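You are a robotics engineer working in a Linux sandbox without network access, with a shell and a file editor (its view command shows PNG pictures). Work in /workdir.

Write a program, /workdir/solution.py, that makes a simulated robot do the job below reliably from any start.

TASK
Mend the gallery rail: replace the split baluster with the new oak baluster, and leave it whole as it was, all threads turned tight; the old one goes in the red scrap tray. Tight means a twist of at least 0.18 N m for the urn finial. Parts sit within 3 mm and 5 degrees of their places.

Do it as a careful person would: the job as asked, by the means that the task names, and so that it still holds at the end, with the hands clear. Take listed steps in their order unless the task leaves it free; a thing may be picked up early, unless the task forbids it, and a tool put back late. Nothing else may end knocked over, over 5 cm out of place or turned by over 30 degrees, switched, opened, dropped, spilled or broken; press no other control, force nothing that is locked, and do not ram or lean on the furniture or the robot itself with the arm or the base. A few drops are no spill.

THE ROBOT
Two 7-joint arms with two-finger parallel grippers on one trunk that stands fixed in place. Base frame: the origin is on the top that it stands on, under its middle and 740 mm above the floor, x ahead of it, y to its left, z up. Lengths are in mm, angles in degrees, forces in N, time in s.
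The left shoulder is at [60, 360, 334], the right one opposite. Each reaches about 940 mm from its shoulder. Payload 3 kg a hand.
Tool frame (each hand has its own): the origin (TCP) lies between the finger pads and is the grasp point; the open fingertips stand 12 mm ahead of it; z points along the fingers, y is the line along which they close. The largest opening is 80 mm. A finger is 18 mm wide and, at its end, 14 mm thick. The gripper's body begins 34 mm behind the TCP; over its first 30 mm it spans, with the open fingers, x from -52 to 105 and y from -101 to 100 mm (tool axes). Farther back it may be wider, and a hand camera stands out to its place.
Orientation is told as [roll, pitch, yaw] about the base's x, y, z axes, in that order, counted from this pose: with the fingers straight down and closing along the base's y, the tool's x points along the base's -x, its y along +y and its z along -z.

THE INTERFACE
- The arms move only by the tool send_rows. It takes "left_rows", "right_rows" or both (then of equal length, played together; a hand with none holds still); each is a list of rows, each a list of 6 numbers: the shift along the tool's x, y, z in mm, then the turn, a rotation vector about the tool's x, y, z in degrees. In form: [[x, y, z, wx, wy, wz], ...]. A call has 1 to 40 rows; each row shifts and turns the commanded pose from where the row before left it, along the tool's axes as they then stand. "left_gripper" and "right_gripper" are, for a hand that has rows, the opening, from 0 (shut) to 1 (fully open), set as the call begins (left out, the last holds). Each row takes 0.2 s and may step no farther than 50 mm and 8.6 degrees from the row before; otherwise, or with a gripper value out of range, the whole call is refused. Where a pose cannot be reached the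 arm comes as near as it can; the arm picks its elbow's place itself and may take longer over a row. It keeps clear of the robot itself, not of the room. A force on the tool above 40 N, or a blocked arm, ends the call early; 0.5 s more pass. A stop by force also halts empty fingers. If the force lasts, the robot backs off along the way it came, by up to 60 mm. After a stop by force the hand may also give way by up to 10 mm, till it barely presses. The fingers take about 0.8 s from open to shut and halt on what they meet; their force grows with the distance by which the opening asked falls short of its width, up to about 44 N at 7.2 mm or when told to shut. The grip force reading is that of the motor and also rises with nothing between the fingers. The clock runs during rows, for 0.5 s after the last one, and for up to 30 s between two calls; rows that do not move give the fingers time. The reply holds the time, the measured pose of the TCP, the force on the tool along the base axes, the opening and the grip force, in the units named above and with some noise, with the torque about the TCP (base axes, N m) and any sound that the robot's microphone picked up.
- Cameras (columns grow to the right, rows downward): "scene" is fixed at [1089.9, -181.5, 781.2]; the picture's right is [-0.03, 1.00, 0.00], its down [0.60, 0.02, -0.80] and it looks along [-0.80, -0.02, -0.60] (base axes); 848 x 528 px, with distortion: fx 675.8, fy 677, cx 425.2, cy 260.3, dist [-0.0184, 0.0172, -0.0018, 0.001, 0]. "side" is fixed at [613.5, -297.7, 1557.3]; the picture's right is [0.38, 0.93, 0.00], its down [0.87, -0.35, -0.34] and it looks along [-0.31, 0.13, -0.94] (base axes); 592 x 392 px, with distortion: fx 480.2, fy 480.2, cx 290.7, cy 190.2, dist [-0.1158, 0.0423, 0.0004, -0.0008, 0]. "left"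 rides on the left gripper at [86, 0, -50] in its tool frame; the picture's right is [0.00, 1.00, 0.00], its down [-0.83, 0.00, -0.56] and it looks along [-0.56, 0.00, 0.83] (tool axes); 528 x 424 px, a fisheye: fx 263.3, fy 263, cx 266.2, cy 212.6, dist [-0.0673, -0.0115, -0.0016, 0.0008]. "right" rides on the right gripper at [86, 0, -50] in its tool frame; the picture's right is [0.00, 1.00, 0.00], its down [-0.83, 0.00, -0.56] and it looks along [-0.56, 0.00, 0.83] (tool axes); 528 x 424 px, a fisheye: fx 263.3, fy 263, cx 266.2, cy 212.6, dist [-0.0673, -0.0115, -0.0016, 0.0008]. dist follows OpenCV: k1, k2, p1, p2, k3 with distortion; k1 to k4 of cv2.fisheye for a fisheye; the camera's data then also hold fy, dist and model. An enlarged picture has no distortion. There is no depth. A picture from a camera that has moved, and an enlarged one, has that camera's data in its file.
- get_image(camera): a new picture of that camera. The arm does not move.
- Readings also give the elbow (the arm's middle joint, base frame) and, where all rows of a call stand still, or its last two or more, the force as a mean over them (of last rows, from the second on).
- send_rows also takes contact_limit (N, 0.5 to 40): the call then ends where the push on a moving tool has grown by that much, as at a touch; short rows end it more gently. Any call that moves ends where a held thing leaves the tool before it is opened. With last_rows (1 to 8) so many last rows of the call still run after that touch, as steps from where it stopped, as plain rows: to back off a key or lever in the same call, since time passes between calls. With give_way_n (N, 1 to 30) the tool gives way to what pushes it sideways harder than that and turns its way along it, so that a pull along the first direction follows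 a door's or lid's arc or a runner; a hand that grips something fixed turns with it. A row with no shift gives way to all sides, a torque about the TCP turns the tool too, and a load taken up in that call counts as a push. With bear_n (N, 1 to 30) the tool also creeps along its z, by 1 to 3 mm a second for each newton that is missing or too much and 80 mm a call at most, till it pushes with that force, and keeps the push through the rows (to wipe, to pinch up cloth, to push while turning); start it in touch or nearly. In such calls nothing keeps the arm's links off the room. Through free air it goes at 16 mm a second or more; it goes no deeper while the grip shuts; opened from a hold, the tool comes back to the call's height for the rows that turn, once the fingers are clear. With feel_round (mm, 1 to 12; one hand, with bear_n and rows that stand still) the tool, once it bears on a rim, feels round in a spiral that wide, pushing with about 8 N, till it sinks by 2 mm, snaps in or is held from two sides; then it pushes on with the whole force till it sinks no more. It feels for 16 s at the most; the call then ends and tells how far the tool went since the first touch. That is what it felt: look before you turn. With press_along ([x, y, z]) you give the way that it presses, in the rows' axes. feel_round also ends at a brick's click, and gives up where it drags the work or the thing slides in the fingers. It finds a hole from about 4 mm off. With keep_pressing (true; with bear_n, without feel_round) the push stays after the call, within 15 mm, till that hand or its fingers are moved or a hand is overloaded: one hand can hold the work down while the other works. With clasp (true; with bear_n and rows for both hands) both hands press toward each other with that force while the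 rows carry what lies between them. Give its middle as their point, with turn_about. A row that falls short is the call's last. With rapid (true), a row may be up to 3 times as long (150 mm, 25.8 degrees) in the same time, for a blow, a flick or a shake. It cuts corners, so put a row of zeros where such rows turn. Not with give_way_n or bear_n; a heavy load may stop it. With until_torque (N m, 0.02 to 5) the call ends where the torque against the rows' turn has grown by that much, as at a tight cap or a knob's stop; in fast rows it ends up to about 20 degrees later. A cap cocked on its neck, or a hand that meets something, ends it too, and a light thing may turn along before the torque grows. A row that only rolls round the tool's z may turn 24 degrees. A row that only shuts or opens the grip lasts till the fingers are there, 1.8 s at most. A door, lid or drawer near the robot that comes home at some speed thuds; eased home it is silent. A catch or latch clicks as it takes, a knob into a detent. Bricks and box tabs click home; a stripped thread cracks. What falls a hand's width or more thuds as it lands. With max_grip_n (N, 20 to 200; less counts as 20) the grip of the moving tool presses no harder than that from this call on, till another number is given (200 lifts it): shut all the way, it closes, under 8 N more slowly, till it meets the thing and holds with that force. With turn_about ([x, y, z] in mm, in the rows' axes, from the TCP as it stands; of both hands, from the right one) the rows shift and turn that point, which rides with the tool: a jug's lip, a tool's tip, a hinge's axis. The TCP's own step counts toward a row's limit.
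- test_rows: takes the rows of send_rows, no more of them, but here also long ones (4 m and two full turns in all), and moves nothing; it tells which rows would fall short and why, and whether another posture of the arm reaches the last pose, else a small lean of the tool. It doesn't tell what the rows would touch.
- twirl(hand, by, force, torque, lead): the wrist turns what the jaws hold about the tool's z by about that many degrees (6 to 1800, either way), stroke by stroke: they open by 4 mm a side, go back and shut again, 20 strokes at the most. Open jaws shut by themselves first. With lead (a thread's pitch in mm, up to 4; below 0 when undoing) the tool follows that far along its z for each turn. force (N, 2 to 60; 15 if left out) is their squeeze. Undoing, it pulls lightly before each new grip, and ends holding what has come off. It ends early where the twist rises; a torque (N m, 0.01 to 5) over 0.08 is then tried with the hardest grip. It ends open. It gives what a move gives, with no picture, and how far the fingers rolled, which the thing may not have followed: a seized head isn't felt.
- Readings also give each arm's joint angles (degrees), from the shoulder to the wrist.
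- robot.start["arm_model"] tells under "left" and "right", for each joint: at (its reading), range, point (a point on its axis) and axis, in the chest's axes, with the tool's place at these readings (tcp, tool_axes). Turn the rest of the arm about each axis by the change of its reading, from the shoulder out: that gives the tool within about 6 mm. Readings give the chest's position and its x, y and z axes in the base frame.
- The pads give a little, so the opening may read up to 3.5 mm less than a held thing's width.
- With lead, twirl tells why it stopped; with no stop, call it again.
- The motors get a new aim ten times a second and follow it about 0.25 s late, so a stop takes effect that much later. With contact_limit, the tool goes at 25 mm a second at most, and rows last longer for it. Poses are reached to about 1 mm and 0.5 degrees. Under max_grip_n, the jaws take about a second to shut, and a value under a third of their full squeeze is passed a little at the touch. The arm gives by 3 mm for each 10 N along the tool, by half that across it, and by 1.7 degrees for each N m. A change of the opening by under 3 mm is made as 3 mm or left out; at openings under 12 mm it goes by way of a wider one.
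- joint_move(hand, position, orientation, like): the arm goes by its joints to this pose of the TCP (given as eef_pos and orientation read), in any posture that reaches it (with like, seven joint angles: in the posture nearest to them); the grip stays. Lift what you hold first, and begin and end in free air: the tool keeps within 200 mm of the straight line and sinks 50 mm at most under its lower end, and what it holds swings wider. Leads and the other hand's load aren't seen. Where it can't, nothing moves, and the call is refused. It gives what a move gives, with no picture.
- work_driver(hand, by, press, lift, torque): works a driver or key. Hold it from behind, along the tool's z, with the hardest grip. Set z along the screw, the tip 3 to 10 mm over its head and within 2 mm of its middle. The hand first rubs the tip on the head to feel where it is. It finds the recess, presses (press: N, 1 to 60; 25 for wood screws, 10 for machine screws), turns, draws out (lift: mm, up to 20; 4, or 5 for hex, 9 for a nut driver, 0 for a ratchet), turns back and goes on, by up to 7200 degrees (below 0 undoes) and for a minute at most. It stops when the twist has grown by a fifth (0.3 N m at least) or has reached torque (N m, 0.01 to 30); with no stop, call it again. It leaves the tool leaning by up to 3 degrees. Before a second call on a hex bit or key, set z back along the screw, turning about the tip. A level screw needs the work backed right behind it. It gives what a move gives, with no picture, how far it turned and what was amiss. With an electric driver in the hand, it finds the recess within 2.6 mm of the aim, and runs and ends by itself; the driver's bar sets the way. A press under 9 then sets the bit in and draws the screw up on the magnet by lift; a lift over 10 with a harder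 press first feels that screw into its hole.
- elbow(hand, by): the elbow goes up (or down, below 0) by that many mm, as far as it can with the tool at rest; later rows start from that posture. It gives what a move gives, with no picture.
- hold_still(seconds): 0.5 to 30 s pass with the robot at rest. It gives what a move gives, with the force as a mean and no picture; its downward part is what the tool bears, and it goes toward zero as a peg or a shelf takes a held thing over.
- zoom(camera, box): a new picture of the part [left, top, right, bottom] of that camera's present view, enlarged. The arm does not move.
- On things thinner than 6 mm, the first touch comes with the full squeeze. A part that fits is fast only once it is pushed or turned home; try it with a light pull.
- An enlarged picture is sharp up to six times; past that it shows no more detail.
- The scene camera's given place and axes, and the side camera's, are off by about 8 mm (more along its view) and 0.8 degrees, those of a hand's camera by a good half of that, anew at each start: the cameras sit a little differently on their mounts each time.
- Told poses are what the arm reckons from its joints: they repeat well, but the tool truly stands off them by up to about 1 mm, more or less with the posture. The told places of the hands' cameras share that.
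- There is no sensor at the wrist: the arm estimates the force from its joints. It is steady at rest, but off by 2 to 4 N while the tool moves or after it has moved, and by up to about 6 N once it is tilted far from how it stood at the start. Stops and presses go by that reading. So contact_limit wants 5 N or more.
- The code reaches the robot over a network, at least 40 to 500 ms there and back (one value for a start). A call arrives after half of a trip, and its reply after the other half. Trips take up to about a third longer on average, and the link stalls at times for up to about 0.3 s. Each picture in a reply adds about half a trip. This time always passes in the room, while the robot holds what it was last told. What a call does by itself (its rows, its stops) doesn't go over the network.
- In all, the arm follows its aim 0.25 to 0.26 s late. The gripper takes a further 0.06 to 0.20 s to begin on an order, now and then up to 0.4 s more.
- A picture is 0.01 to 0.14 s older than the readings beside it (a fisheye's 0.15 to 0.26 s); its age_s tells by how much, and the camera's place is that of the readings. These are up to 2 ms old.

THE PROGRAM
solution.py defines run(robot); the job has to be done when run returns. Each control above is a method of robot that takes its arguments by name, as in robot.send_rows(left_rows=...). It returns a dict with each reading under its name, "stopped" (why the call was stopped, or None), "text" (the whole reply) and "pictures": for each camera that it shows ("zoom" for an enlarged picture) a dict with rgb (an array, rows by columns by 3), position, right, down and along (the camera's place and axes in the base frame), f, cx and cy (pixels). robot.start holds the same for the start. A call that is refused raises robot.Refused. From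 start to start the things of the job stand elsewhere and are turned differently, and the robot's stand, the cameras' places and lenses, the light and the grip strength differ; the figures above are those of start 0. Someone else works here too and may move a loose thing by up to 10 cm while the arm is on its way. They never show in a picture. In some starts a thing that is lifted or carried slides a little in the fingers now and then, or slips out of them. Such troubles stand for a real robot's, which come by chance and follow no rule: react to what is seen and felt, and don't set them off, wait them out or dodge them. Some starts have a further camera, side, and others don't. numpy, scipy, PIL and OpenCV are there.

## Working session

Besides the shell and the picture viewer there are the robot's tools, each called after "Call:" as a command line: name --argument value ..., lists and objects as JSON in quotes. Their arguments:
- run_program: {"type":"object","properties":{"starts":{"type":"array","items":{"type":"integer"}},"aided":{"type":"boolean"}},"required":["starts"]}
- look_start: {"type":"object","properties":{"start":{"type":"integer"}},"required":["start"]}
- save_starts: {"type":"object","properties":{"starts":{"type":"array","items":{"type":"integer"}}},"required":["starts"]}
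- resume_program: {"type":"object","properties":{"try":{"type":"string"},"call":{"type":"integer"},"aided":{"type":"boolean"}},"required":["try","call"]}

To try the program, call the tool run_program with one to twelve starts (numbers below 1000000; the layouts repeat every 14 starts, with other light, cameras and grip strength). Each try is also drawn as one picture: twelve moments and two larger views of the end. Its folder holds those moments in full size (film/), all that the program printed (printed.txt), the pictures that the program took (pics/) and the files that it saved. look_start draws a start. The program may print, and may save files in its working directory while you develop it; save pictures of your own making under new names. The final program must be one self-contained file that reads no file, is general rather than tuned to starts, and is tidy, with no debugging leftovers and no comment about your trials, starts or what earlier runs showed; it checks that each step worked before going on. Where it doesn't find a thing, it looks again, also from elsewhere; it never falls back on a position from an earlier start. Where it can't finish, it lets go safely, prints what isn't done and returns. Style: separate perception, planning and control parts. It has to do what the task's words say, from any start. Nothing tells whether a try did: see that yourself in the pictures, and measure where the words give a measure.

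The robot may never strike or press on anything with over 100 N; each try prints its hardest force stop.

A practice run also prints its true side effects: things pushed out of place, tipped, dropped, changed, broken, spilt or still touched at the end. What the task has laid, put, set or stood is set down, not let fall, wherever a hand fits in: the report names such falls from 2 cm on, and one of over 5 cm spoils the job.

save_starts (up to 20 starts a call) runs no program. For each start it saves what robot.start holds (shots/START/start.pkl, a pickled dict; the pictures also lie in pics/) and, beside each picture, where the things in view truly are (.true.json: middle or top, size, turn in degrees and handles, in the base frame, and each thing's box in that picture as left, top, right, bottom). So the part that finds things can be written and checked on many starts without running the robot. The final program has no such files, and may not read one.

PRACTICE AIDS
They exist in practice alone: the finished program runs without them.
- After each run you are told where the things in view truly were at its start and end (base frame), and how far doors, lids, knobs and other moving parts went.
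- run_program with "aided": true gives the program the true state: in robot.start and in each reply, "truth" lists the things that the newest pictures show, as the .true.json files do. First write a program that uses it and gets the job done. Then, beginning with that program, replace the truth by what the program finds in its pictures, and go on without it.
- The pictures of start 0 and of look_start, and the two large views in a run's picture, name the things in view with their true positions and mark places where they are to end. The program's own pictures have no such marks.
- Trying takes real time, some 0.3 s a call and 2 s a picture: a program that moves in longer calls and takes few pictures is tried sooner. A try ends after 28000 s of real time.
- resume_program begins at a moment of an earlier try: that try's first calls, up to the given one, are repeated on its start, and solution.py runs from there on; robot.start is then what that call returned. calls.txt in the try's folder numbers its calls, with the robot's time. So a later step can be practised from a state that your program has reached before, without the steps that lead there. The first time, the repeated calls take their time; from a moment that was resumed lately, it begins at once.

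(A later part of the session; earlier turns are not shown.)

```bash
cd /workdir/runs/052_start28; grep -n "###\|TROUBLE" log.txt | cut -c1-160; sed -n 1,40p log.txt | cut -c1-260
```

```text
1:### 343s cpu=1 state /workdir/runs/051_start28/state_0523* 0.601999999999919
3:### 343s cpu=1 Step: fit the new baluster
4:   TROUBLE no way to move the new baluster
5:   TROUBLE no way to move the new baluster
6:   TROUBLE no way to move the new baluster
7:   TROUBLE no way to move the new baluster
23:   TROUBLE the new baluster needed a stopover
24:### 496s cpu=138 Setback: the new baluster needed a stopover
26:### 496s cpu=138 Step: find the new baluster
58:### 510s cpu=141 Step: fit the new baluster
132:### 554s cpu=147 Step: fit the sub rail
225:### 614s cpu=154 Step: fit the top rail
517:   TROUBLE the top rail does not go into its place
518:### 785s cpu=161 Setback: the top rail does not go into its place
520:### 785s cpu=161 Step: put the top rail aside
544:### 815s cpu=172 Step: fit the top rail
628:### 867s cpu=176 Step: fit the first finial
806:### 1132s cpu=198 Step: fit the second finial
857:   TROUBLE the right arm was stopped: stopped (right hand): the held thing left the tool; the commanded pose is now the measured one
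858:### 1180s cpu=216 Setback: the right arm was stopped: stopped (right hand): the held thing left the tool; the commanded pose is now the measured one
861:### 1181s cpu=216 Step: find the second finial
911:### 1211s cpu=226 Step: fit the second finial
912:   TROUBLE no way to move the second finial
973:   TROUBLE the second finial needed a stopover
974:### 1387s cpu=359 Setback: the second finial needed a stopover
976:### 1387s cpu=359 Step: fit the second finial
1030:   TROUBLE the gallery base is not where it was
1031:### 1447s cpu=381 Setback: the gallery base is not where it was
1033:### 1447s cpu=381 Step: put the second finial aside
1062:### 1470s cpu=388 Step: find the gallery base
1105:### 1496s cpu=398 Step: fit the second finial
1260:### 1697s cpu=416 Step: check the result
1302:### 1716s cpu=420 The gallery rail is mended.
### 343s cpu=1 state /workdir/runs/051_start28/state_0523* 0.601999999999919
=== SAVED 523 fit-the-new-baluster
### 343s cpu=1 Step: fit the new baluster
   TROUBLE no way to move the new baluster
   TROUBLE no way to move the new baluster
   TROUBLE no way to move the new baluster
   TROUBLE no way to move the new baluster
#524 487s send_rows l rows=1:[0.0, 0.0, 0.0, 0.0, 0.0, 0.0] gripper=0.375 t=911.1 p=[188.3,-163.9,215.6] o=[-0.1,-0.1,112.6] F=[-0.4,-0.8,0.0] M=[0.19,0.06,0.01] w=30.0/0.0
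#525 488s joint_move l  t=912.6 p=[235.1,-142.4,119.2] o=[0.1,-16.0,112.7] F=[-0.9,0.1,0.4] M=[0.0,-0.12,0.11] w=30.0/0.1 q=[52,25,20,118,-9,55,-171] dq=2
#526 488s send_rows l rows=1:[0.0, 0.0, 0.0, 0.0, 0.0, 0.0] t=913.4 p=[234.6,-142.2,119.2] o=[0.0,-15.9,112.7] F=[-0.6,-0.4,-0.1] M=[0.05,-0.02,0.03] w=30.0/0.0
#527 489s get_image l 
     TRUTH galleryb[148,-88,95]/30/0 oakbalus[50,-143,90]/30/0 oakbalus[99,-115,90]/30/0 oakbalus[148,-88,90]/30/0 oakbalus[176,-133,11]/112/90 oakbalus[245,-33,90]/30/0 mortised[208,191,25]/30/0 moldedto[210,191,9]/30/0 urnfinia[451,-68,28]/31/0 urnfinia[460,
   fit1 sight d=[ 0.64 -0.39 -0.01 -0.   -0.01 -0.06] at=[ 111.24 -160.53   10.96] yaw=39.90 m=0.74 n=275 sd=[0.08 0.11 0.05 0.05 0.05 0.14]
#528 489s zoom l box=[229, 84, 427, 282]
   fit2 sight d=[-0.54  0.24 -0.02  0.   -0.02  0.  ] at=[ 110.65 -160.52   10.91] yaw=35.88 m=0.77 n=594 sd=[0.04 0.07 0.05 0.05 0.05 0.08]
#529 490s send_rows l rows=2:[0.3, -0.3, 45.1, 0.1, -0.1, 0.1] t=915.2 p=[230.6,-130.5,75.6] o=[0.0,-15.9,112.7] F=[0.0,0.1,1.8] M=[-0.1,-0.07,-0.02] w=30.0/0.0
#530 491s send_rows l rows=10:[0.0, 0.0, 45.0, 0.0, 0.0, 0.0] contact_limit=9 t=917.8 p=[226.3,-119.4,32.8] o=[0.0,-15.9,112.7] F=[-0.6,0.6,1.5] M=[-0.11,-0.19,0.08] w=30.0/0.1
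#531 491s send_rows l rows=3:[-0.1, 0.3, 0.2, 0.0, -0.1, 0.1] t=919.1 p=[225.5,-119.1,32.5] o=[0.1,-16.0,112.5] F=[-1.7,-0.8,1.4] M=[0.1,-0.2,0.09] w=30.0/0.0
#532 492s send_rows l rows=2:[0.0, 0.0, 0.0, 0.0, 0.0, 0.0] max_grip_n=20 gripper=0.0 t=920.8 p=[225.4,-119.2,32.4] o=[0.1,-16.0,112.5] F=[-1.8,-0.8,1.5] M=[0.09,-0.23,0.11] w=17.1/18.0
#533 494s send_rows l rows=20:[58.6, -79.3, -16.8, 0.0, 0.0, 0.0] contact_limit=15 t=925.4 p=[322.1,-143.9,32.3] o=[0.1,-16.0,112.5] F=[-1.1,0.0,0.1] M=[-0.11,-0.24,0.06] w=17.1/17.9
#534 495s send_rows l rows=1:[0.0, 0.0, 0.0, 0.0, 0.0, 0.0] gripper=0.375 t=926.5 p=[322.0,-144.0,32.2] o=[0.1,-16.0,112.5] F=[-1.2,0.0,0.0] M=[-0.09,-0.23,0.06] w=30.0/0.1
#535 496s send_rows l rows=10:[0.0, 0.0, -45.0, 0.0, 0.0, 0.0] contact_limit=15 t=929.1 p=[327.0,-155.7,75.0] o=[0.1,-16.0,112.5] F=[-1.3,0.0,-1.0] M=[0.07,-0.13,-0.06] w=30.0/0.1
   TROUBLE the new baluster needed a stopover
### 496s cpu=138 Setback: the new baluster needed a stopover
=== SAVED 535 find-the-new-baluster
### 496s cpu=138 Step: find the new baluster
#536 497s joint_move l  t=930.7 p=[342.7,-258.7,247.2] o=[-1.1,-8.1,112.1] F=[-1.7,1.4,-0.3] M=[-0.1,-0.25,-0.02] w=30.0/0.0 q=[50,34,20,82,-13,74,-175] dq=1
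#537 497s joint_move l  t=932.3 p=[326.3,-290.6,439.6] o=[-0.2,0.1,112.1] F=[-0.1,-0.2,-2.1] M=[0.22,-0.03,0.05] w=30.0/0.0 q=[53,32,24,60,-12,90,-175] dq=2
#538 497s send_rows l rows=1:[0.0, 0.0, 0.0, 0.0, 0.0, 0.0] t=933.2 p=[326.4,-290.6,439.9] o=[-0.1,0.1,112.1] F=[0.3,-0.4,0.2] M=[0.21,0.02,0.1] w=30.0/0.0
#539 498s get_image l 
     TRUTH oakbalus[272,-159,11]/112/90
#540 499s joint_move l  t=935.0 p=[471.0,-160.5,440.5] o=[0.0,-0.1,128.1] F=[-0.8,-1.3,-0.2] M=[0.14,-0.29,-0.01] w=30.0/0.2 q=[37,21,19,76,-7,85,-176] dq=2
#541 499s send_rows l rows=1:[0.0, 0.0, 0.0, 0.0, 0.0, 0.0] t=935.8 p=[471.1,-160.5,440.3] o=[-0.1,-0.2,128.0] F=[-0.8,-1.2,-0.3] M=[0.15,-0.29,-0.01] w=30.0/0.1
#542 500s get_image l 
#543 500s joint_move l  t=938.1 p=[334.7,-190.4,451.9] o=[1.4,0.6,115.6] F=[-0.4,-1.5,0.3] M=[0.25,0.04,0.04] w=30.0/0.2 q=[40,10,26,89,-3,81,-179] dq=3
#544 501s joint_move l  t=939.3 p=[197.6,-186.7,439.4] o=[-0.2,0.1,103.8] F=[-0.5,-1.4,0.5] M=[0.21,-0.05,0.07] w=30.0/0.1 q=[44,0,32,103,0,77,-180] dq=6
#545 501s send_rows l rows=1:[0.0, 0.0, 0.0, 0.0, 0.0, 0.0] t=941.0 p=[197.4,-187.0,439.1] o=[0.0,0.0,103.9] F=[-0.5,-0.2,0.8] M=[-0.01,-0.08,0.02] w=30.0/0.0
#546 502s get_image l 
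#547 502s joint_move l  t=943.1 p=[306.7,-241.1,461.9] o=[3.1,-1.5,150.5] F=[-0.7,0.6,0.8] M=[-0.08,-0.07,0.13] w=30.0/0.0 q=[48,18,23,77,-4,85,-139] dq=1
#548 503s joint_move l  t=944.9 p=[408.7,-266.4,440.0] o=[-0.1,0.0,-162.3] F=[-1.6,0.2,1.9] M=[0.04,-0.3,-0.08] w=30.0/0.0 q=[53,36,15,52,-9,94,-98] dq=3
```

Call:
resume_program --try "051_start33" --call 522 --aided true

```text
start 33: the program ran to its end; ended at 1621 s after 497 calls; force stops 0; side effects: none; picture: runs/053_start33/film.png
truly, at the start (base frame, mm): gallery base rail middle [136.0, -48.0, 95.0], turned 54.0 degrees; oak baluster middle [70.0, -139.0, 90.0], turned 54.0 degrees; oak baluster middle [103.0, -93.0, 90.0], turned 54.0 degrees; oak baluster middle [136.0, -48.0, 90.0], turned 54.0 degrees; oak baluster middle [383.0, -30.0, 11.0], turned 15.0 degrees; oak baluster middle [201.0, 43.0, 90.0], turned 54.0 degrees; mortised sub rail middle [136.0, -48.0, 157.0], turned 54.0 degrees; molded top rail middle [136.0, -48.0, 173.0], turned 54.0 degrees; urn finial middle [38.0, -184.0, 209.0], turned 54.0 degrees; urn finial middle [234.0, 89.0, 209.0], turned 54.0 degrees; split baluster middle [168.0, -2.0, 90.0], turned 54.0 degrees; red scrap tray top [417.0, 177.0, 4.0], turned 45.0 degrees; red scrap tray middle [417.0, 177.0, 15.0], turned 45.0 degrees
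truly, at the end (base frame, mm): gallery base rail middle [135.0, -47.0, 95.0], turned 54.0 degrees; oak baluster middle [68.0, -137.0, 90.0], turned 54.0 degrees; oak baluster middle [101.0, -92.0, 90.0], turned 54.0 degrees; oak baluster middle [134.0, -47.0, 90.0], turned 54.0 degrees; oak baluster middle [167.0, -1.0, 90.0], turned -126.0 degrees; oak baluster middle [201.0, 44.0, 90.0], turned 54.0 degrees; mortised sub rail middle [135.0, -46.0, 157.0], turned 54.0 degrees; molded top rail middle [135.0, -46.0, 173.0], turned 54.0 degrees; urn finial middle [35.0, -182.0, 209.0], turned 83.0 degrees; urn finial middle [234.0, 89.0, 209.0], turned 79.0 degrees; split baluster middle [418.0, 176.0, 15.0], turned -135.0 degrees; red scrap tray top [417.0, 177.0, 4.0], turned 45.0 degrees
truly, parts that move: air compressor safety valve ring slides from 0 (shut) to 8 (open) mm: -0 at the start, -0 to -0 on the way, -0 at the end
state /workdir/runs/051_start33/state_0522* 0.6010000000000147
Step: fit the new baluster
Setback: the new baluster needed a stopover
Step: find the new baluster
Step: fit the new baluster
Step: fit the sub rail
Step: fit the top rail
Step: fit the first finial
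Step: fit the second finial
Step: check the result
The gallery rail is mended.
```

```bash
cd /workdir/runs/052_start28; sed -n 225,300p log.txt | cut -c1-230
```

```text
### 614s cpu=154 Step: fit the top rail
   PLAN top rail right scores -0.4 -2.3 to [148.03 -88.37 172.75] yaw 30 cpu 1
#669 616s joint_move r  t=1090.8 p=[116.0,-107.0,340.4] o=[0.3,11.9,29.6] F=[1.1,0.1,-0.2] M=[0.01,0.09,-0.22] w=63.8/0.1 q=[67,-50,4,158,11,81,37] dq=0
#670 616s send_rows r rows=1:[0.0, 0.0, 0.0, 0.0, 0.0, 0.0] t=1091.7 p=[115.9,-106.8,340.6] o=[0.2,12.1,29.6] F=[1.3,0.3,0.0] M=[0.0,0.08,-0.24] w=63.8/0.1
#671 617s get_image r 
   fit41 sight d=[-0.52 -0.02  1.8  -0.02  0.07  0.  ] at=[147.58 -88.67   1.56] yaw=29.86 m=0.74 n=393 sd=[0.36 0.2  0.42 0.08 0.13 0.05]
#672 617s zoom r box=[180, 26, 350, 196]
#673 618s zoom r box=[181, 182, 350, 351]
   fit42 sight d=[ 0.37  0.28 -0.64 -0.09  0.1  -0.01] at=[147.75 -88.24   0.92] yaw=29.85 m=0.60 n=820 sd=[0.17 0.1  0.18 0.04 0.07 0.02]
#674 619s send_rows r rows=1:[0.0, 0.0, 0.0, 0.0, 0.0, 0.0] gripper=0.925 t=1094.0 p=[115.9,-106.7,340.5] o=[0.2,12.1,30.1] F=[0.5,0.9,-0.4] M=[-0.06,0.03,-0.22] w=73.9/0.1
#675 619s joint_move r  t=1095.8 p=[154.7,39.6,305.4] o=[-0.5,11.9,30.0] F=[0.4,0.7,0.7] M=[-0.21,0.01,-0.01] w=73.9/0.1 q=[66,-17,7,139,10,67,38] dq=2
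#676 620s joint_move r  t=1097.6 p=[176.1,171.1,176.2] o=[-0.1,12.0,30.1] F=[1.2,-0.3,1.2] M=[-0.06,0.02,0.03] w=73.9/0.0 q=[66,16,10,121,8,52,40] dq=4
#677 620s send_rows r rows=1:[0.0, 0.0, 0.0, 0.0, 0.0, 0.0] t=1098.4 p=[176.0,170.9,176.5] o=[0.0,11.9,30.1] F=[1.1,-0.4,1.3] M=[-0.06,0.03,0.02] w=73.9/0.0
#678 621s get_image r 
   fit43 sight d=[ 0.18 -1.09  0.01 -0.    0.02 -0.05] at=[208.81 188.98  -0.03] yaw=30.09 m=0.79 n=207 sd=[0.24 0.08 0.05 0.05 0.05 0.04]
#679 622s zoom r box=[178, 16, 355, 193]
#680 622s zoom r box=[179, 181, 354, 356]
   fit44 sight d=[ 0.68  0.52  0.02 -0.   -0.06  0.08] at=[209.15 189.78  -0.01] yaw=30.16 m=0.76 n=558 sd=[0.09 0.04 0.05 0.05 0.04 0.02]
#681 623s send_rows r rows=6:[-70.7, -0.4, 104.7, 0.0, 0.0, -0.0] t=1101.2 p=[217.4,194.4,59.7] o=[0.0,12.0,30.1] F=[-0.2,0.2,1.8] M=[-0.04,-0.08,0.05] w=73.9/0.0
#682 624s send_rows r rows=1:[0.0, 0.0, 0.0, 0.0, 0.0, 0.0] t=1102.1 p=[217.1,194.1,59.7] o=[0.0,11.9,30.1] F=[-0.2,0.2,1.6] M=[-0.06,-0.08,0.05] w=73.9/0.1
#683 624s get_image r 
   fit45 confirm d=[-0.   -0.49  0.    0.    0.   -0.03] at=[209.39 189.35  -0.  ] yaw=30.13 m=0.77 n=191 sd=[1.5  0.04 0.05 0.05 0.05 0.04]
#684 625s send_rows r rows=9:[0.0, 0.0, 45.0, 0.0, 0.0, 0.0] contact_limit=9 t=1105.0 p=[208.7,190.2,15.8] o=[0.0,11.9,30.1] F=[2.5,0.9,0.6] M=[-0.05,0.17,-0.05] w=73.9/0.1
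#685 626s send_rows r rows=3:[-0.2, -0.2, 0.1, 0.0, 0.0, -0.0] t=1106.2 p=[209.0,190.0,15.6] o=[0.0,11.9,30.1] F=[0.3,0.4,2.2] M=[-0.01,-0.06,-0.11] w=73.9/0.1
#686 627s send_rows r rows=2:[0.0, 0.0, 0.0, 0.0, 0.0, 0.0] max_grip_n=200 gripper=0.0 t=1107.7 p=[209.0,189.9,15.6] o=[0.0,11.9,30.1] F=[0.1,-0.7,3.5] M=[-0.07,-0.05,-0.05] w=51.0/25.4
#687 630s send_rows r rows=16:[16.5, -0.0, -78.3, 0.0, 0.0, 0.0] contact_limit=15 t=1111.6 p=[209.4,189.8,95.2] o=[0.0,11.9,30.1] F=[0.0,0.2,-2.5] M=[-0.08,0.05,-0.13] w=51.0/26.2
#688 631s send_rows r rows=1:[0.0, 0.0, 0.0, 0.0, 0.0, 0.0] t=1112.5 p=[209.4,189.7,94.9] o=[0.0,11.9,30.1] F=[0.1,0.2,-2.5] M=[-0.05,0.07,-0.12] w=51.0/26.0
#689 631s get_image r 
     TRUTH moldedto[210,191,88]/30/0
   fit46 sight d=[-0.29 -0.72  1.26  0.17  0.6  -0.03] at=[209.67 189.08  78.3 ] yaw=30.17 m=0.86 n=156 sd=[3.91 0.11 0.84 0.48 0.11 0.11]
#690 632s zoom r box=[166, 0, 378, 212]
#691 633s zoom r box=[164, 178, 379, 393]
   fit47 sight d=[ 0.14  0.14 -0.63 -0.03 -0.39 -0.01] at=[209.69 189.26  78.94] yaw=30.17 m=0.83 n=218 sd=[1.47 0.11 0.32 0.48 0.06 0.1 ]
   HELD top rail change [-0.15 -0.5   0.33  0.13  0.22 -0.04] vs nominal [-0.17 -0.5   0.43  0.13  0.25 -0.04] at [209.69 189.26  78.94]
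#692 634s joint_move r  t=1114.9 p=[208.4,166.0,128.8] o=[1.1,12.9,30.4] F=[-0.3,1.0,-3.0] M=[-0.14,0.08,0.01] w=51.0/25.9 q=[64,21,8,121,9,47,35] dq=1
#693 636s joint_move r  t=1116.2 p=[206.5,92.0,191.8] o=[0.9,12.7,30.8] F=[-0.3,2.3,-1.5] M=[-0.25,-0.01,0.02] w=51.0/25.8 q=[53,4,16,134,10,51,32] dq=0
#694 636s joint_move r  t=1117.3 p=[200.5,58.8,207.6] o=[-0.4,11.9,30.6] F=[-0.4,1.1,-1.3] M=[-0.03,-0.06,-0.06] w=51.0/25.5 q=[53,-2,17,140,10,53,32] dq=1
#695 638s joint_move r  t=1119.0 p=[147.4,-88.8,234.3] o=[-0.2,12.1,29.9] F=[0.5,-0.1,-1.5] M=[0.18,0.1,-0.04] w=51.0/26.2 q=[64,-35,5,165,12,60,31] dq=2
#696 638s send_rows r rows=1:[0.0, 0.0, 0.0, 0.0, 0.0, 0.0] t=1119.9 p=[147.6,-88.6,234.2] o=[-0.2,12.1,29.9] F=[0.6,-0.1,-1.5] M=[0.18,0.1,-0.04] w=51.0/26.1
#697 639s get_image r 
     TRUTH moldedto[148,-88,228]/30/0
   fit48 sight d=[-0.12 -0.21  0.54  0.05  0.35 -0.  ] at=[147.71 -89.56 217.79] yaw=30.02 m=0.87 n=155 sd=[3.92 0.12 0.82 0.48 0.11 0.11]
#698 640s zoom r box=[166, 0, 378, 212]
#699 640s zoom r box=[164, 178, 378, 392]
   fit49 sight d=[ 0.12  0.11 -0.56 -0.04 -0.33  0.04] at=[147.73 -89.41 218.36] yaw=29.98 m=0.86 n=218 sd=[1.47 0.11 0.31 0.48 0.06 0.1 ]
   HELD top rail change [ 0.28 -0.18 -0.06  0.01  0.02  0.04] vs nominal [ 0.12 -0.67  0.38  0.15  0.27 -0.01] at [147.73 -89.41 218.36]
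#700 641s send_rows r rows=1:[-0.5, 1.3, -1.7, -0.2, -0.2, 0.1] t=1121.6 p=[148.4,-86.6,235.6] o=[0.3,11.9,30.0] F=[0.6,-0.2,-1.3] M=[0.14,0.0,-0.12] w=51.0/26.1
#701 643s send_rows r rows=5:[-5.2, -0.0, 24.5, 0.0, 0.0, 0.0] contact_limit=9 t=1123.3 p=[147.4,-87.0,210.8] o=[0.3,11.9,30.0] F=[-0.6,1.3,0.9] M=[-0.06,-0.25,0.12] w=51.0/25.6
#702 644s send_rows r rows=3:[-0.3, -0.1, -0.0, 0.1, 0.0, 0.1] t=1124.5 p=[148.3,-87.1,210.7] o=[0.2,11.9,29.9] F=[0.6,-0.2,-0.8] M=[0.01,-0.11,0.01] w=51.0/25.8
#703 645s send_rows r rows=3:[0.1, 0.2, 0.0, 0.1, 0.0, 0.0] t=1125.8 p=[148.3,-87.0,211.4] o=[-0.2,12.0,29.3] F=[0.0,0.0,-0.8] M=[-0.04,-0.12,0.04] w=51.0/26.5
#704 646s send_rows r rows=3:[0.1, 0.2, 0.3, -0.1, -0.0, -0.3] t=1127.0 p=[148.2,-86.8,210.5] o=[-0.2,11.9,29.8] F=[0.0,-0.2,-1.2] M=[-0.01,-0.13,-0.02] w=51.0/26.1
#705 647s send_rows r rows=7:[-2.7, -0.0, 12.7, 0.0, 0.0, 0.0] contact_limit=6 t=1128.7 p=[147.6,-87.2,204.7] o=[-0.2,11.9,29.8] F=[-0.9,1.3,0.3] M=[-0.06,-0.25,0.04] w=51.0/26.1
     >> stopped in row 5 (right hand): the force on the tool changed by as much as was asked; the commanded pose now lies on the row's line, as far along as the tool got
#706 647s send_rows r rows=1:[0.0, 0.0, 0.0, 0.0, 0.0, 0.0] t=1129.6 p=[147.6,-87.1,204.9] o=[-0.2,11.9,29.8] F=[-0.8,1.5,0.2] M=[-0.08,-0.25,0.03] w=51.0/26.1
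#707 648s send_rows r rows=7:[-1.4, -0.0, 6.8, 0.0, 0.0, 0.0] contact_limit=7 t=1130.7 p=[147.5,-87.3,204.6] o=[-0.2,11.9,29.8] F=[-0.1,-0.3,-0.7] M=[0.06,-0.15,-0.01] w=51.0/25.4
     >> stopped in row 3 (right hand): the force on the tool changed by as much as was asked; the commanded pose now lies on the row's line, as far along as the tool got
#708 649s send_rows r rows=1:[0.0, 0.0, 0.0, 0.0, 0.0, 0.0] t=1131.6 p=[147.5,-87.3,204.7] o=[-0.2,11.9,29.8] F=[-0.3,-0.3,-0.6] M=[0.07,-0.16,-0.01] w=51.0/26.4
#709 649s get_image r 
     TRUTH moldedto[148,-87,198]/30/0
   fit50 sight d=[-0.11  0.15  0.61 -0.03  0.29 -0.04] at=[147.51 -87.99 188.14] yaw=29.91 m=0.88 n=155 sd=[3.92 0.12 0.82 0.48 0.11 0.11]
#710 650s zoom r box=[165, 0, 381, 216]
#711 651s zoom r box=[166, 182, 377, 393]
   fit51 sight d=[ 0.13  0.1  -0.59 -0.03 -0.3   0.03] at=[147.53 -87.85 188.74] yaw=29.88 m=0.86 n=219 sd=[1.47 0.11 0.31 0.48 0.06 0.1 ]
   HELD top rail change [-0.01  0.26  0.11 -0.06 -0.02 -0.02] vs nominal [ 0.11 -0.42  0.49  0.09  0.26 -0.02] at [147.53 -87.85 188.74]
#712 653s send_rows r rows=7:[5.9, 0.0, -30.6, -0.2, 0.0, -0.0] contact_limit=15 t=1134.6 p=[148.7,-86.7,235.3] o=[0.2,11.7,29.9] F=[0.3,-0.1,-2.9] M=[-0.12,0.01,-0.21] w=51.0/25.9
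#713 653s send_rows r rows=1:[0.0, 0.0, 0.0, 0.0, 0.0, 0.0] t=1135.4 p=[148.9,-86.7,235.5] o=[0.2,11.7,29.9] F=[0.4,0.2,-3.0] M=[-0.14,0.03,-0.2] w=51.0/26.2
#714 654s get_image r 
     TRUTH moldedto[149,-86,229]/30/0
   fit52 sight d=[ 0.   -0.22 -0.    0.05  0.31  0.01] at=[148.77 -87.37 219.34] yaw=29.90 m=0.86 n=154 sd=[3.92 0.12 0.82 0.48 0.11 0.11]
#715 655s zoom r box=[164, 0, 381, 217]
#716 656s zoom r box=[165, 181, 378, 394]
   fit53 sight d=[ 0.1   0.12 -0.46 -0.03 -0.35  0.02] at=[148.79 -87.22 219.82] yaw=29.88 m=0.85 n=217 sd=[1.47 0.11 0.31 0.48 0.06 0.1 ]
   HELD top rail change [ 0.23 -0.   -0.24  0.02 -0.04  0.03] vs nominal [ 0.33 -0.42  0.25  0.11  0.22  0.  ] at [148.79 -87.22 219.82]
#717 657s send_rows r rows=1:[-0.9, -0.1, -0.2, 0.1, 0.2, 0.0] t=1137.2 p=[149.5,-85.8,235.6] o=[0.2,11.7,29.9] F=[0.5,-0.2,-2.5] M=[-0.13,-0.01,-0.19] w=51.0/25.1
#718 658s send_rows r rows=5:[-5.2, 0.0, 24.5, 0.0, 0.0, 0.0] contact_limit=9 t=1138.9 p=[149.6,-85.9,210.7] o=[0.2,11.7,29.9] F=[-0.3,0.2,-1.9] M=[-0.01,-0.09,0.0] w=51.0/26.0
#719 659s send_rows r rows=3:[0.2, -0.1, 0.1, 0.1, 0.1, 0.0] t=1140.1 p=[149.3,-86.3,210.4] o=[-0.1,12.3,29.8] F=[1.0,-0.2,-0.6] M=[0.02,0.06,-0.05] w=51.0/26.1
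```

```bash
cd /workdir/runs/052_start28; sed -n 1005,1032p log.txt | cut -c1-230; echo; sed -n 1062,1105p log.txt | grep -v "^#" | cut -c1-230
```

```text
#1204 1431s joint_move r  t=1969.5 p=[189.6,99.8,182.6] o=[0.1,0.1,24.0] F=[1.1,2.2,-1.2] M=[-0.16,0.31,-0.06] w=33.9/25.8 q=[62,2,12,141,0,37,50] dq=1
#1205 1432s joint_move r  t=1970.9 p=[205.7,91.9,197.8] o=[0.0,-0.3,44.5] F=[-0.1,0.3,0.7] M=[0.01,0.16,-0.01] w=33.9/26.2 q=[61,0,11,141,0,39,28] dq=4
#1206 1433s joint_move r  t=1972.3 p=[219.6,83.9,213.6] o=[-0.2,0.0,65.0] F=[-0.3,-0.7,-0.4] M=[0.08,0.01,-0.07] w=33.9/25.9 q=[60,-3,10,141,0,42,5] dq=10
#1207 1434s joint_move r  t=1973.7 p=[233.0,75.6,229.0] o=[-0.1,-0.1,85.0] F=[0.7,0.2,-2.8] M=[0.03,0.06,-0.09] w=33.9/26.2 q=[70,-5,-1,141,0,44,-16] dq=4
#1208 1435s joint_move r  t=1975.1 p=[245.4,67.1,243.2] o=[0.0,0.3,105.3] F=[-0.3,2.6,-0.9] M=[-0.23,0.07,-0.09] w=33.9/25.8 q=[75,-7,-9,141,-2,46,-38] dq=4
#1209 1436s joint_move r  t=1976.4 p=[256.5,58.7,255.5] o=[0.2,0.2,125.7] F=[-1.1,2.9,0.4] M=[-0.34,0.0,-0.11] w=33.9/26.2 q=[81,-9,-16,141,-3,48,-58] dq=3
#1210 1436s joint_move r  t=1977.8 p=[265.3,48.9,265.5] o=[0.1,0.0,145.8] F=[-0.1,1.1,-0.8] M=[-0.01,0.04,-0.08] w=33.6/26.2 q=[86,-11,-23,141,-6,50,-78] dq=3
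#1211 1437s joint_move r  t=1979.1 p=[273.4,39.2,273.2] o=[0.0,-0.2,166.2] F=[0.2,0.5,0.5] M=[0.04,0.01,-0.1] w=33.6/26.2 q=[91,-14,-29,141,-8,51,-98] dq=3
#1212 1438s joint_move r  t=1980.4 p=[281.0,30.2,276.6] o=[-0.1,-0.1,-173.6] F=[0.9,1.0,-0.2] M=[0.03,-0.03,-0.13] w=33.6/26.1 q=[96,-16,-35,142,-11,52,-117] dq=3
#1213 1439s joint_move r  t=1981.7 p=[287.3,20.5,275.6] o=[-0.2,0.0,-152.9] F=[1.5,0.6,0.8] M=[-0.06,0.2,-0.12] w=33.6/26.1 q=[102,-18,-42,142,-15,52,-136] dq=3
#1214 1440s joint_move r  t=1983.0 p=[291.4,11.5,270.7] o=[-0.2,-0.1,-132.4] F=[1.2,2.1,0.6] M=[-0.13,0.21,-0.05] w=33.6/26.1 q=[107,-21,-48,144,-19,53,-155] dq=2
#1215 1441s joint_move r  t=1984.3 p=[293.9,3.9,261.4] o=[-0.2,0.0,-111.7] F=[1.0,0.9,0.5] M=[0.05,0.13,0.09] w=33.6/26.1 q=[112,-24,-54,145,-24,52,-173] dq=2
#1216 1442s joint_move r  t=1985.6 p=[294.6,-4.0,248.8] o=[-0.2,0.1,-90.6] F=[1.6,0.8,-0.7] M=[0.1,0.21,0.05] w=33.6/25.9 q=[116,-27,-59,146,-29,52,-191] dq=2
#1217 1442s send_rows r rows=1:[0.0, 0.0, 0.0, 0.0, 0.0, 0.0] t=1986.4 p=[294.7,-4.0,248.8] o=[-0.2,0.1,-90.1] F=[1.1,1.1,0.8] M=[0.08,0.18,0.06] w=33.6/26.0
#1218 1443s get_image r 
     TRUTH urnfinia[295,-4,244]/-23/0
   fit154 sight d=[-0.24  0.32  3.12  0.06  0.29  0.02] at=[294.1   -4.35 215.75] yaw=149.39 m=0.61 n=258 sd=[0.2  0.05 0.15 0.14 0.25 0.49]
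#1219 1444s zoom r box=[190, 224, 355, 389]
   fit155 sight d=[ 0.77  0.21 -0.82 -0.18 -0.61 -0.04] at=[294.41  -3.91 216.58] yaw=149.44 m=0.68 n=347 sd=[0.11 0.03 0.08 0.07 0.15 0.48]
   HELD second finial change [ 0.52  0.44  2.29 -0.12 -0.32  0.47] vs nominal [ 0.27 -0.09  2.22  0.17 -0.45  0.46] at [294.41  -3.91 216.58]
#1220 1445s get_image r 
   fit156 sight d=[-0.72 -0.34  1.28 -0.05  0.07 -0.06] at=[147.26 -87.63   1.11] yaw=29.59 m=0.51 n=446 sd=[0.26 0.21 0.35 0.09 0.07 0.07]
#1221 1446s zoom r box=[9, 136, 220, 347]
#1222 1447s zoom r box=[158, 86, 358, 286]
   fit157 sight d=[ 0.1  -1.24 -0.42 -0.1  -0.08  0.05] at=[147.96 -88.66   0.68] yaw=29.64 m=0.53 n=915 sd=[0.15 0.14 0.26 0.06 0.05 0.06]
   TROUBLE the gallery base is not where it was
### 1447s cpu=381 Setback: the gallery base is not where it was
=== SAVED 1222 put-the-second-finial-aside

   fit161 find_gallery d=[-0.75  2.61 -0.79  0.1  -0.03  1.47] at=[148.11 -88.05  -0.79] yaw=29.47 m=0.70 n=534 sd=[0.37 0.4  0.76 0.15 0.23 0.15]
   fit162 find_gallery d=[ 0.06  1.36  0.39 -0.01  0.08  1.51] at=[149.41 -88.77   0.39] yaw=29.51 m=0.62 n=534 sd=[0.48 0.4  0.77 0.15 0.24 0.14]
   fit163 find_gallery d=[-0.63  1.67  0.47 -0.01  0.16  1.48] at=[148.66 -88.82   0.47] yaw=29.48 m=0.64 n=237 sd=[0.68 0.26 0.88 0.1  0.19 0.07]
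   fit164 find_gallery d=[-0.21  3.74 -0.96  0.15 -0.18  1.31] at=[148.06 -86.79  -0.96] yaw=29.31 m=0.69 n=622 sd=[0.35 0.56 0.69 0.19 0.25 0.24]
   fit165 find_gallery d=[-0.42  4.58 -1.2   0.02  0.13  1.48] at=[177.47 -71.15  -1.2 ] yaw=29.48 m=0.47 n=542 sd=[0.55 0.51 1.05 0.18 0.29 0.19]
   fit166 find_gallery d=[-1.77  3.21  0.25 -0.07 -0.05  1.48] at=[176.93 -73.     0.25] yaw=29.48 m=0.43 n=520 sd=[0.71 0.49 1.06 0.16 0.35 0.19]
   fit167 find_gallery d=[-3.92  3.25  1.7   0.06  0.29  1.56] at=[175.01 -73.98   1.7 ] yaw=29.56 m=0.49 n=252 sd=[0.81 0.27 1.25 0.12 0.23 0.08]
   fit168 find_gallery d=[ 1.51  5.84 -1.43  0.19  0.04  1.43] at=[178.59 -69.14  -1.43] yaw=29.43 m=0.46 n=619 sd=[0.48 0.73 0.98 0.23 0.32 0.3 ]
   fit169 find_gallery d=[-2.33  1.22 -1.24  0.11 -0.14  1.48] at=[ 117.36 -105.01   -1.24] yaw=29.48 m=0.46 n=543 sd=[0.55 0.55 1.15 0.18 0.37 0.23]
   fit170 find_gallery d=[-3.5   0.84 -2.89 -0.39 -0.14  1.36] at=[ 116.51 -105.91   -2.89] yaw=29.36 m=0.46 n=516 sd=[0.76 0.5  1.1  0.17 0.34 0.19]
   fit171 find_gallery d=[11.46  0.35  1.82  0.16  0.33  1.5 ] at=[129.95 -99.31   1.82] yaw=29.50 m=0.50 n=239 sd=[1.18 0.26 1.29 0.12 0.32 0.08]
   fit172 find_gallery d=[-3.75  2.22 -1.42  0.19 -0.17  1.46] at=[ 115.65 -104.81   -1.42] yaw=29.46 m=0.47 n=630 sd=[0.55 0.71 0.93 0.21 0.34 0.32]
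   fit173 find_gallery d=[12.41  3.42  0.33  0.2  -0.08  1.42] at=[  99.35 -116.16    0.33] yaw=29.42 m=0.51 n=545 sd=[0.48 0.54 1.11 0.17 0.36 0.22]
   fit174 find_gallery d=[14.22  2.85 -0.23 -0.03 -0.44  1.35] at=[ 101.22 -115.81   -0.23] yaw=29.35 m=0.48 n=530 sd=[0.72 0.52 1.14 0.17 0.32 0.19]
   fit175 find_gallery d=[-6.14  2.47  2.56  0.17 -0.09  1.49] at=[  83.41 -125.7     2.56] yaw=29.49 m=0.39 n=239 sd=[1.43 0.29 1.55 0.14 0.45 0.1 ]
   fit176 find_gallery d=[12.84  3.65  1.02  0.4   0.27  1.75] at=[  99.62 -115.75    1.02] yaw=29.75 m=0.53 n=630 sd=[0.48 0.73 0.96 0.22 0.31 0.3 ]
=== SAVED 1266 fit-the-second-finial
```

```bash
cd /workdir; cat src/45_scout.py
```

```text
# =============================================================================
# Control: looking for parts and measuring them
# =============================================================================

SURVEY = np.array([(400, 250, 0), (300, -50, 0), (100, -150, 0), (-50, 150, 0)], float)
AROUND = np.array([(0, 0, 0), (110, 110, 0), (-110, 110, 0), (0, -150, 0)], float)
GALLERY_SLABS = [(394, 48, 176), (400, 62, 20)]
SHAFT = np.outer(np.arange(14, 128, 2), Z)
ROUGH_MATCH, GOOD_MATCH, PLAIN_MATCH = 0.4, 0.55, 0.7
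FINE_SPREAD = np.array([1.5, 1.5, 1.5, 0.6, 0.6, 1.2])
FRAME_SPREAD = (4, 4, 1, 0.15, 0.15, 1.2)
LEANING_SPREAD = (8, 8, 10, 8, 7, 4)
HELD_SPREAD = (4, 0.5, 4, 0.5, 5, 0.5)


def poses_over(part, T):
    """Tool poses from which to see a loose part at pose T, the best first."""
    level = level_with(part, T)
    return [viewing_pose(level[:3, 3], heading(level[:3, 0]) + side, far)
            for far in (280, 380, 500) for side in (90, -90, 45, -45, 135, -135, 0, 180)]


def poses_beside(frame):
    """Tool poses from which to see all of the gallery from the side, the best first."""
    target, yaw = apply(frame.pose, Z * 120), heading(frame.pose[:3, 0])
    return [viewing_pose(target, yaw + bearing, far, lean)
            for lean in (25, 12) for far in (330, 400) for bearing in (90, 270, 65, 115, 245, 295)]


def fit_resting(close, far, part, guesses, others):
    """The best fit of a loose part near one of the guesses: flat on the table, unless it plainly leans on something."""
    shape, level = part.kind.shape, level_with(part, guesses[0])
    flat = max((fit_pose(close, shape, guess, (4, 4, 0.05, 0.05, 0.05, 3), others, level) for guess in guesses),
               key=lambda fit: fit.match)
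    if flat.match > PLAIN_MATCH or part.kind is TRAY_KIND:
        return flat
    rough = [fit_pose(close + far, shape, raised(guess, 10), LEANING_SPREAD, others, level) for guess in guesses]
    leaning = max((fit_pose(close, shape, fit.pose, FINE_SPREAD, others, level) for fit in rough), key=lambda fit: fit.match)
    return leaning if leaning.match > flat.match + 0.08 else flat


def shows_its_holes(views, part, T, others):
    """Whether a rail's holes are where a fit puts them: its long edges alone also fit a little way along."""
    return not is_rail(part) or fit_pose(views, HOLES[part.kind.name], T, (1, 1, 0.05, 0.05, 0.05, 0.3), others).match > ROUGH_MATCH


class Scout:
    """Keeps the scene up to date with the hands' cameras."""

    def __init__(self, body):
        self.body, self.scene = body, body.scene
        self.views = []

    def overview(self, hand, targets, **options):
        """Pictures of places on the table from high up."""
        views = []
        for target in targets:
            away = heading(target - hand.arm.foot)
            poses = [viewing_pose(target, away + side, 540) for side in (180, 135, -135, 90, -90, 0)]
            if self.body.visit(hand, poses, **options):
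                views.append(hand.look())
        return views

    def explore(self, hand):
        """Gets to know the table, the gallery with its split baluster, the new one and the tray."""
        scene = self.scene
        views = self.overview(hand, SURVEY)
        if not views:
            raise Trouble("there is no place to look from")
        hand.mount.cast = colour_cast(views)
        self.views += views
        scene.table.map(self.views)
        if not self.find_gallery(self.views):
            raise Trouble("the gallery is not in sight")
        whole, enlarged = self.calibrate(hand)
        self.views += whole
        scene.table.map(self.views)
        split = self.find_split(enlarged)
        for part in (scene.tray, scene.new):
            if not self.recognise(hand, part, self.views):
                self.search(part)
        scene.mark_clutter()
        scene.split, scene.new.seat, split.name = split, split.seat, "split baluster"

    def find_gallery(self, views):
        """Picks the gallery out in these views. Tells whether it did."""
        scene = self.scene
        slabs = GALLERY_SLABS[scene.top_rail.base is not scene.frame:]
        fits = [fit_pose([view], scene.assembly(), guess, (8, 8, 4, 0.6, 0.6, 3))
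                for guess in outline_candidates(views, "wood", slabs, scene.table.inside > 0) for view in views]
        fits = [fit for fit in fits if fit.match > 0.45]
        if not fits:
            return False
        T = max(fits, key=lambda fit: fit.match * min(fit.count, 300)).pose
        if scene.frame.offset is not None and T[:3, 0] @ scene.frame.pose[:3, 0] < 0:
            T = T @ turn(Z, 180)
        scene.frame.note(flat_pose(*T[:2, 3], 0, heading(T[:3, 0])))
        return True

    def calibrate(self, hand):
        """Measures where the camera sits on the tool, by looking at the gallery from several sides.

        Gives the whole and the enlarged pictures that it took.
        """
        scene, sightings, whole, enlarged = self.scene, [], [], []
        shape, others = scene.assembly(), scene.screens([scene.frame] + scene.seated())
        target, yaw = apply(scene.frame.pose, Z * 110), heading(scene.frame.pose[:3, 0])
        for bearing, lean in ((90, 15), (45, 0), (315, 0), (270, 15), (225, 0), (135, 0)):
            if not self.body.visit(hand, [viewing_pose(target, yaw + bearing, far, lean) for far in (330, 390)]):
                continue
            whole.append(hand.look())
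            rough = fit_pose(whole[-1:], shape, scene.frame.pose, (7, 7, 5, 0.6, 0.6, 1.5), others)
            views = hand.close_ups(shape.at(rough.pose), others, 3)
            fit = fit_pose(views, shape, rough.pose, (2, 2, 2, 0.6, 0.6, 0.6), others)
            if fit.match > GOOD_MATCH:
                sightings.append((views[0].tool, hand.mount.pose, fit))
                enlarged += views
        if len(sightings) < 3:
            raise Trouble(f"the {hand.name} camera could not be calibrated")
        hand.mount.pose, frame = solve_mount(sightings)
        scene.frame.note(frame)
        hand.mount.cast, hand.calibrated = colour_cast(whole), True
        return whole, enlarged

    def taped(self, part, views):
        """How plainly a band of blue tape shows on a baluster, from 0 to 1."""
        shares = share_of_colour(views, apply(part.pose, SHAFT), "blue", self.scene.screens([part]))
        return ndimage.uniform_filter1d(shares, 3).max()

    def find_split(self, views):
        marks = [self.taped(baluster, views) for baluster in self.scene.balusters]
        second, best = sorted(marks)[-2:]
        if best < second + 0.2:
            raise Trouble("no baluster is marked as split")
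        return self.scene.balusters[np.argmax(marks)]

    def recognise(self, hand, part, views):
        """Picks a loose part out in these views and makes sure of it from close by. Tells whether it did."""
        scene, kind = self.scene, part.kind
        known = [other for other in scene.standing([part, scene.tray]) if not other.lost]
        taken = scene.boxes([other for other in scene.parts if other not in known])
        others = solid(taken)
        allowed = (scene.table.inside > 0) & (scene.footprint(known) > 0)
        candidates = []
        for size, restings in resting_sizes(kind).items():
            for spot in outline_candidates(views, kind.colour, [size], allowed, others):
                guesses = [spot @ resting for resting in restings]
                fits = [fit_pose(views, kind.shape, guess, (5, 5, 0.05, 0.05, 0.05, 5), others, spot) for guess in guesses]
                candidates.append((max(fit.match for fit in fits), [fit.pose for fit in fits]))
        for place in scene.stacked(part)[:1]:
            fit = fit_pose(views, kind.shape, place.pose, (15, 10, 0.05, 0.05, 0.05, 5), others)
            candidates.append((fit.match, [fit.pose]))
        for match, guesses in sorted(candidates, key=lambda candidate: -candidate[0])[:3]:
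            if match > 0.25 and self.body.visit(hand, poses_over(part, guesses[0])):
                close = hand.close_ups(kind.shape.at(guesses[0]), others, 15)
                fit = fit_resting(close, views, part, guesses, others)
                middle = level_with(part, fit.pose)[:3, 3]
                if (fit.match > GOOD_MATCH and fit.count > 100 and (taken.distance(middle) > 0).all()
                        and shows_its_holes(close, part, fit.pose, others)):
                    part.note(fit.pose)
                    return True
        return False

    def find_in_seat(self, part, within):
        """Looks whether a part that was lost near or over its seat is in it, or nearly. Tells whether it is."""
        scene = self.scene
        if part.seat is None or part.offset is None:
            return False
        last = inverse(scene.frame.pose) @ part.pose
        last = raised(last, min(part.seat[2, 3] - last[2, 3], 0))
        seat = min(turns_of(part, part.seat), key=lambda T: misplacement(part, T, last))
        if misplacement(part, seat, last) > within:
            return False
        hand = self.post(poses_beside(scene.frame))
        views, others = self.measure(hand, scene.frame), scene.screens([part])
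        fits = [fit_pose(views, part.kind.shape, scene.frame.pose @ raised(seat, rise), (2, 2, 5, 3, 3, 1), others)
                for rise in np.linspace(0, handling(part).entry, 4)]
        fit = max(fits, key=lambda fit: fit.match)
        if fit.match < GOOD_MATCH or fit.count < 30:
            return False
        found = inverse(scene.frame.pose) @ fit.pose
        if part.kind is FINIAL_KIND:
            rise = np.clip(found[2, 3] - seat[2, 3], 0, THREAD_LENGTH)
            if part.tight and rise > 2:
                part.astray, part.tight = True, False
            part.put(raised(seat, rise), scene.frame)
        else:
            part.astray = misplacement(part, found, seat) > 2.5
            part.put(found if part.astray else seat, scene.frame)
        return True

    def search(self, part):
        """Looks for a lost part where it was, round there, then all over the table, with either hand."""
        if self.find_in_seat(part, 20):
            return
        rounds = [(SURVEY, 2500)] if part.offset is None else [(part.middle * [1, 1, 0] + AROUND, 20), (SURVEY, 2500)]
        for hand in sorted(self.body.hands.values(), key=lambda hand: not hand.calibrated):
            for targets, attempts in rounds:
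                views = self.overview(hand, targets, attempts=attempts)
                if part is self.scene.frame:
                    if self.find_gallery(views):
                        return
                    continue
                if not hand.calibrated:
                    self.calibrate(hand)
                if self.recognise(hand, part, views) or (targets is not SURVEY and self.find_in_seat(part, 130)):
                    return
        raise Trouble(f"the {part.name} was not found")

    def sight(self, hand, shape, guess, spread, others, pivot):
        """Fits a shape in the whole picture, then in enlarged parts of it. Gives its pose and those, or None.

        A lost part may hide some of it, so while there is one a rough match has to do.
        """
        fit = fit_pose([hand.look()], shape, guess, spread, others, pivot)
        if fit.match > ROUGH_MATCH:
            views = hand.close_ups(shape.at(fit.pose), others, 3)
            fit = fit_pose(views, shape, fit.pose, np.minimum(spread, FINE_SPREAD), others,
                           fit.pose @ inverse(guess) @ pivot)
            if fit.match > (ROUGH_MATCH if any(part.lost for part in self.scene.parts) else GOOD_MATCH):
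                return fit.pose, views
        return None, []

    def measure(self, hand, part):
        """Measures a loose part, or the frame that bears it, from where the hand is. Gives the pictures."""
        scene, held = self.scene, self.body.held(hand)
        blind = held.kind.shape.blank().at(held.pose) if held else Shape()
        if scene.frame in (part, part.base):
            part, shape, spread = scene.frame, scene.assembly(), FRAME_SPREAD
            others, pivot = scene.screens([part] + scene.seated()) + scene.doubtful_seats(), part.pose
        else:
            shape, spread = part.kind.shape, (3, 3, 0.05, 0.05, 0.05, 2)
            others, pivot = scene.screens([part]), level_with(part, part.pose)
        T, views = self.sight(hand, shape, part.pose, spread, others + blind, pivot)
        if T is None:
            part.lose()
            raise Trouble(f"the {part.name} is not where it was")
        part.note(T)
        return views

    def confirm(self, hand, part):
        """Makes sure at a glance that a part is still where it is taken to be."""
        fit = fit_pose([hand.look()], part.kind.shape, part.pose, (1.5, 1.5, 0.05, 0.05, 0.05, 0.5),
                       self.scene.screens([part]), level_with(part, part.pose))
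        if fit.match < ROUGH_MATCH or misplacement(part, fit.pose, part.pose) > 4:
            part.lose()
            raise Trouble(f"the {part.name} is not where it was")

    def measure_held(self, hand, part):
        """Measures how a part lies between the fingers."""
        if not hand.grips(part):
            raise Trouble(f"the {part.name} has left the fingers")
        for spread in (HELD_SPREAD, np.multiply(HELD_SPREAD, [3, 1, 3, 1, 3, 1])):
            T, _ = self.sight(hand, part.kind.shape, part.pose, spread, self.scene.screens(), hand.pose)
            if T is not None:
                return part.note(T)
        raise Trouble(f"the {part.name} does not lie properly in the fingers")

    def stays_down(self, hand, part):
        """Whether the frame has stayed on the table while a finial was lifted off it."""
        scene, seat = self.scene, self.scene.frame.pose @ part.seat
        fit = fit_pose([hand.look()], scene.assembly(), scene.frame.pose, (2, 2, 6, 0.2, 0.8, 0.5),
                       FINIAL.blank().at(part.pose), seat)
        return fit.match > ROUGH_MATCH and (fit.pose @ part.seat)[2, 3] < seat[2, 3] + 5

    def stud_foot(self, hand, part):
        """Where the stud for a held finial comes out of the top rail."""
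        scene, seat = self.scene, self.scene.frame.pose @ part.seat
        shape = STUD.at(pose(-Z * FINIAL_SEAT)) + hole(circle(3.55, 0))
        others = FINIAL.blank().at(part.pose) + TOP_RAIL.blank().at(scene.top_rail.pose)
        views = hand.close_ups(turned((15, 0), (15, 1)).at(seat), others, 3)
        fit = fit_pose(views, shape, seat, (1.5, 1.5, 0.02, 0.02, 0.02, 0.01), others)
        return (fit.pose if fit.match > GOOD_MATCH else seat)[:3, 3]

    def out_of_place(self, poses):
        """The parts on the frame that do not look seated from one of these poses."""
        scene = self.scene
        views = self.measure(self.post(poses), scene.frame)
        fits = {part: fit_pose(views, part.kind.shape, part.pose, (0.3, 0.3, 3, 0.3, 0.5, 0.01), scene.screens([part]))
                for part in scene.seated()}
        return {part for part, fit in fits.items()
                if fit.count > 30 and (fit.match < ROUGH_MATCH or misplacement(part, fit.pose, part.pose) > 2.5)}

    def inspect(self):
        """Looks at the mended gallery from the side and into the tray, and notes what is out of place."""
        scene, poses = self.scene, poses_beside(self.scene.frame)
        suspects = self.out_of_place(poses)
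        if suspects:
            for part in suspects & self.out_of_place(poses[::-1]):
                part.astray = True
        hand = self.post(poses_over(scene.tray, scene.tray.pose))
        self.measure(hand, scene.tray)
        self.measure(hand, scene.split)

    def post(self, poses):
        """Brings a calibrated hand to one of these poses, and gives that hand."""
        for hand in self.body.hands.values():
            if hand.calibrated and self.body.visit(hand, poses):
                return hand
        raise Trouble("there is no place to look from")
```

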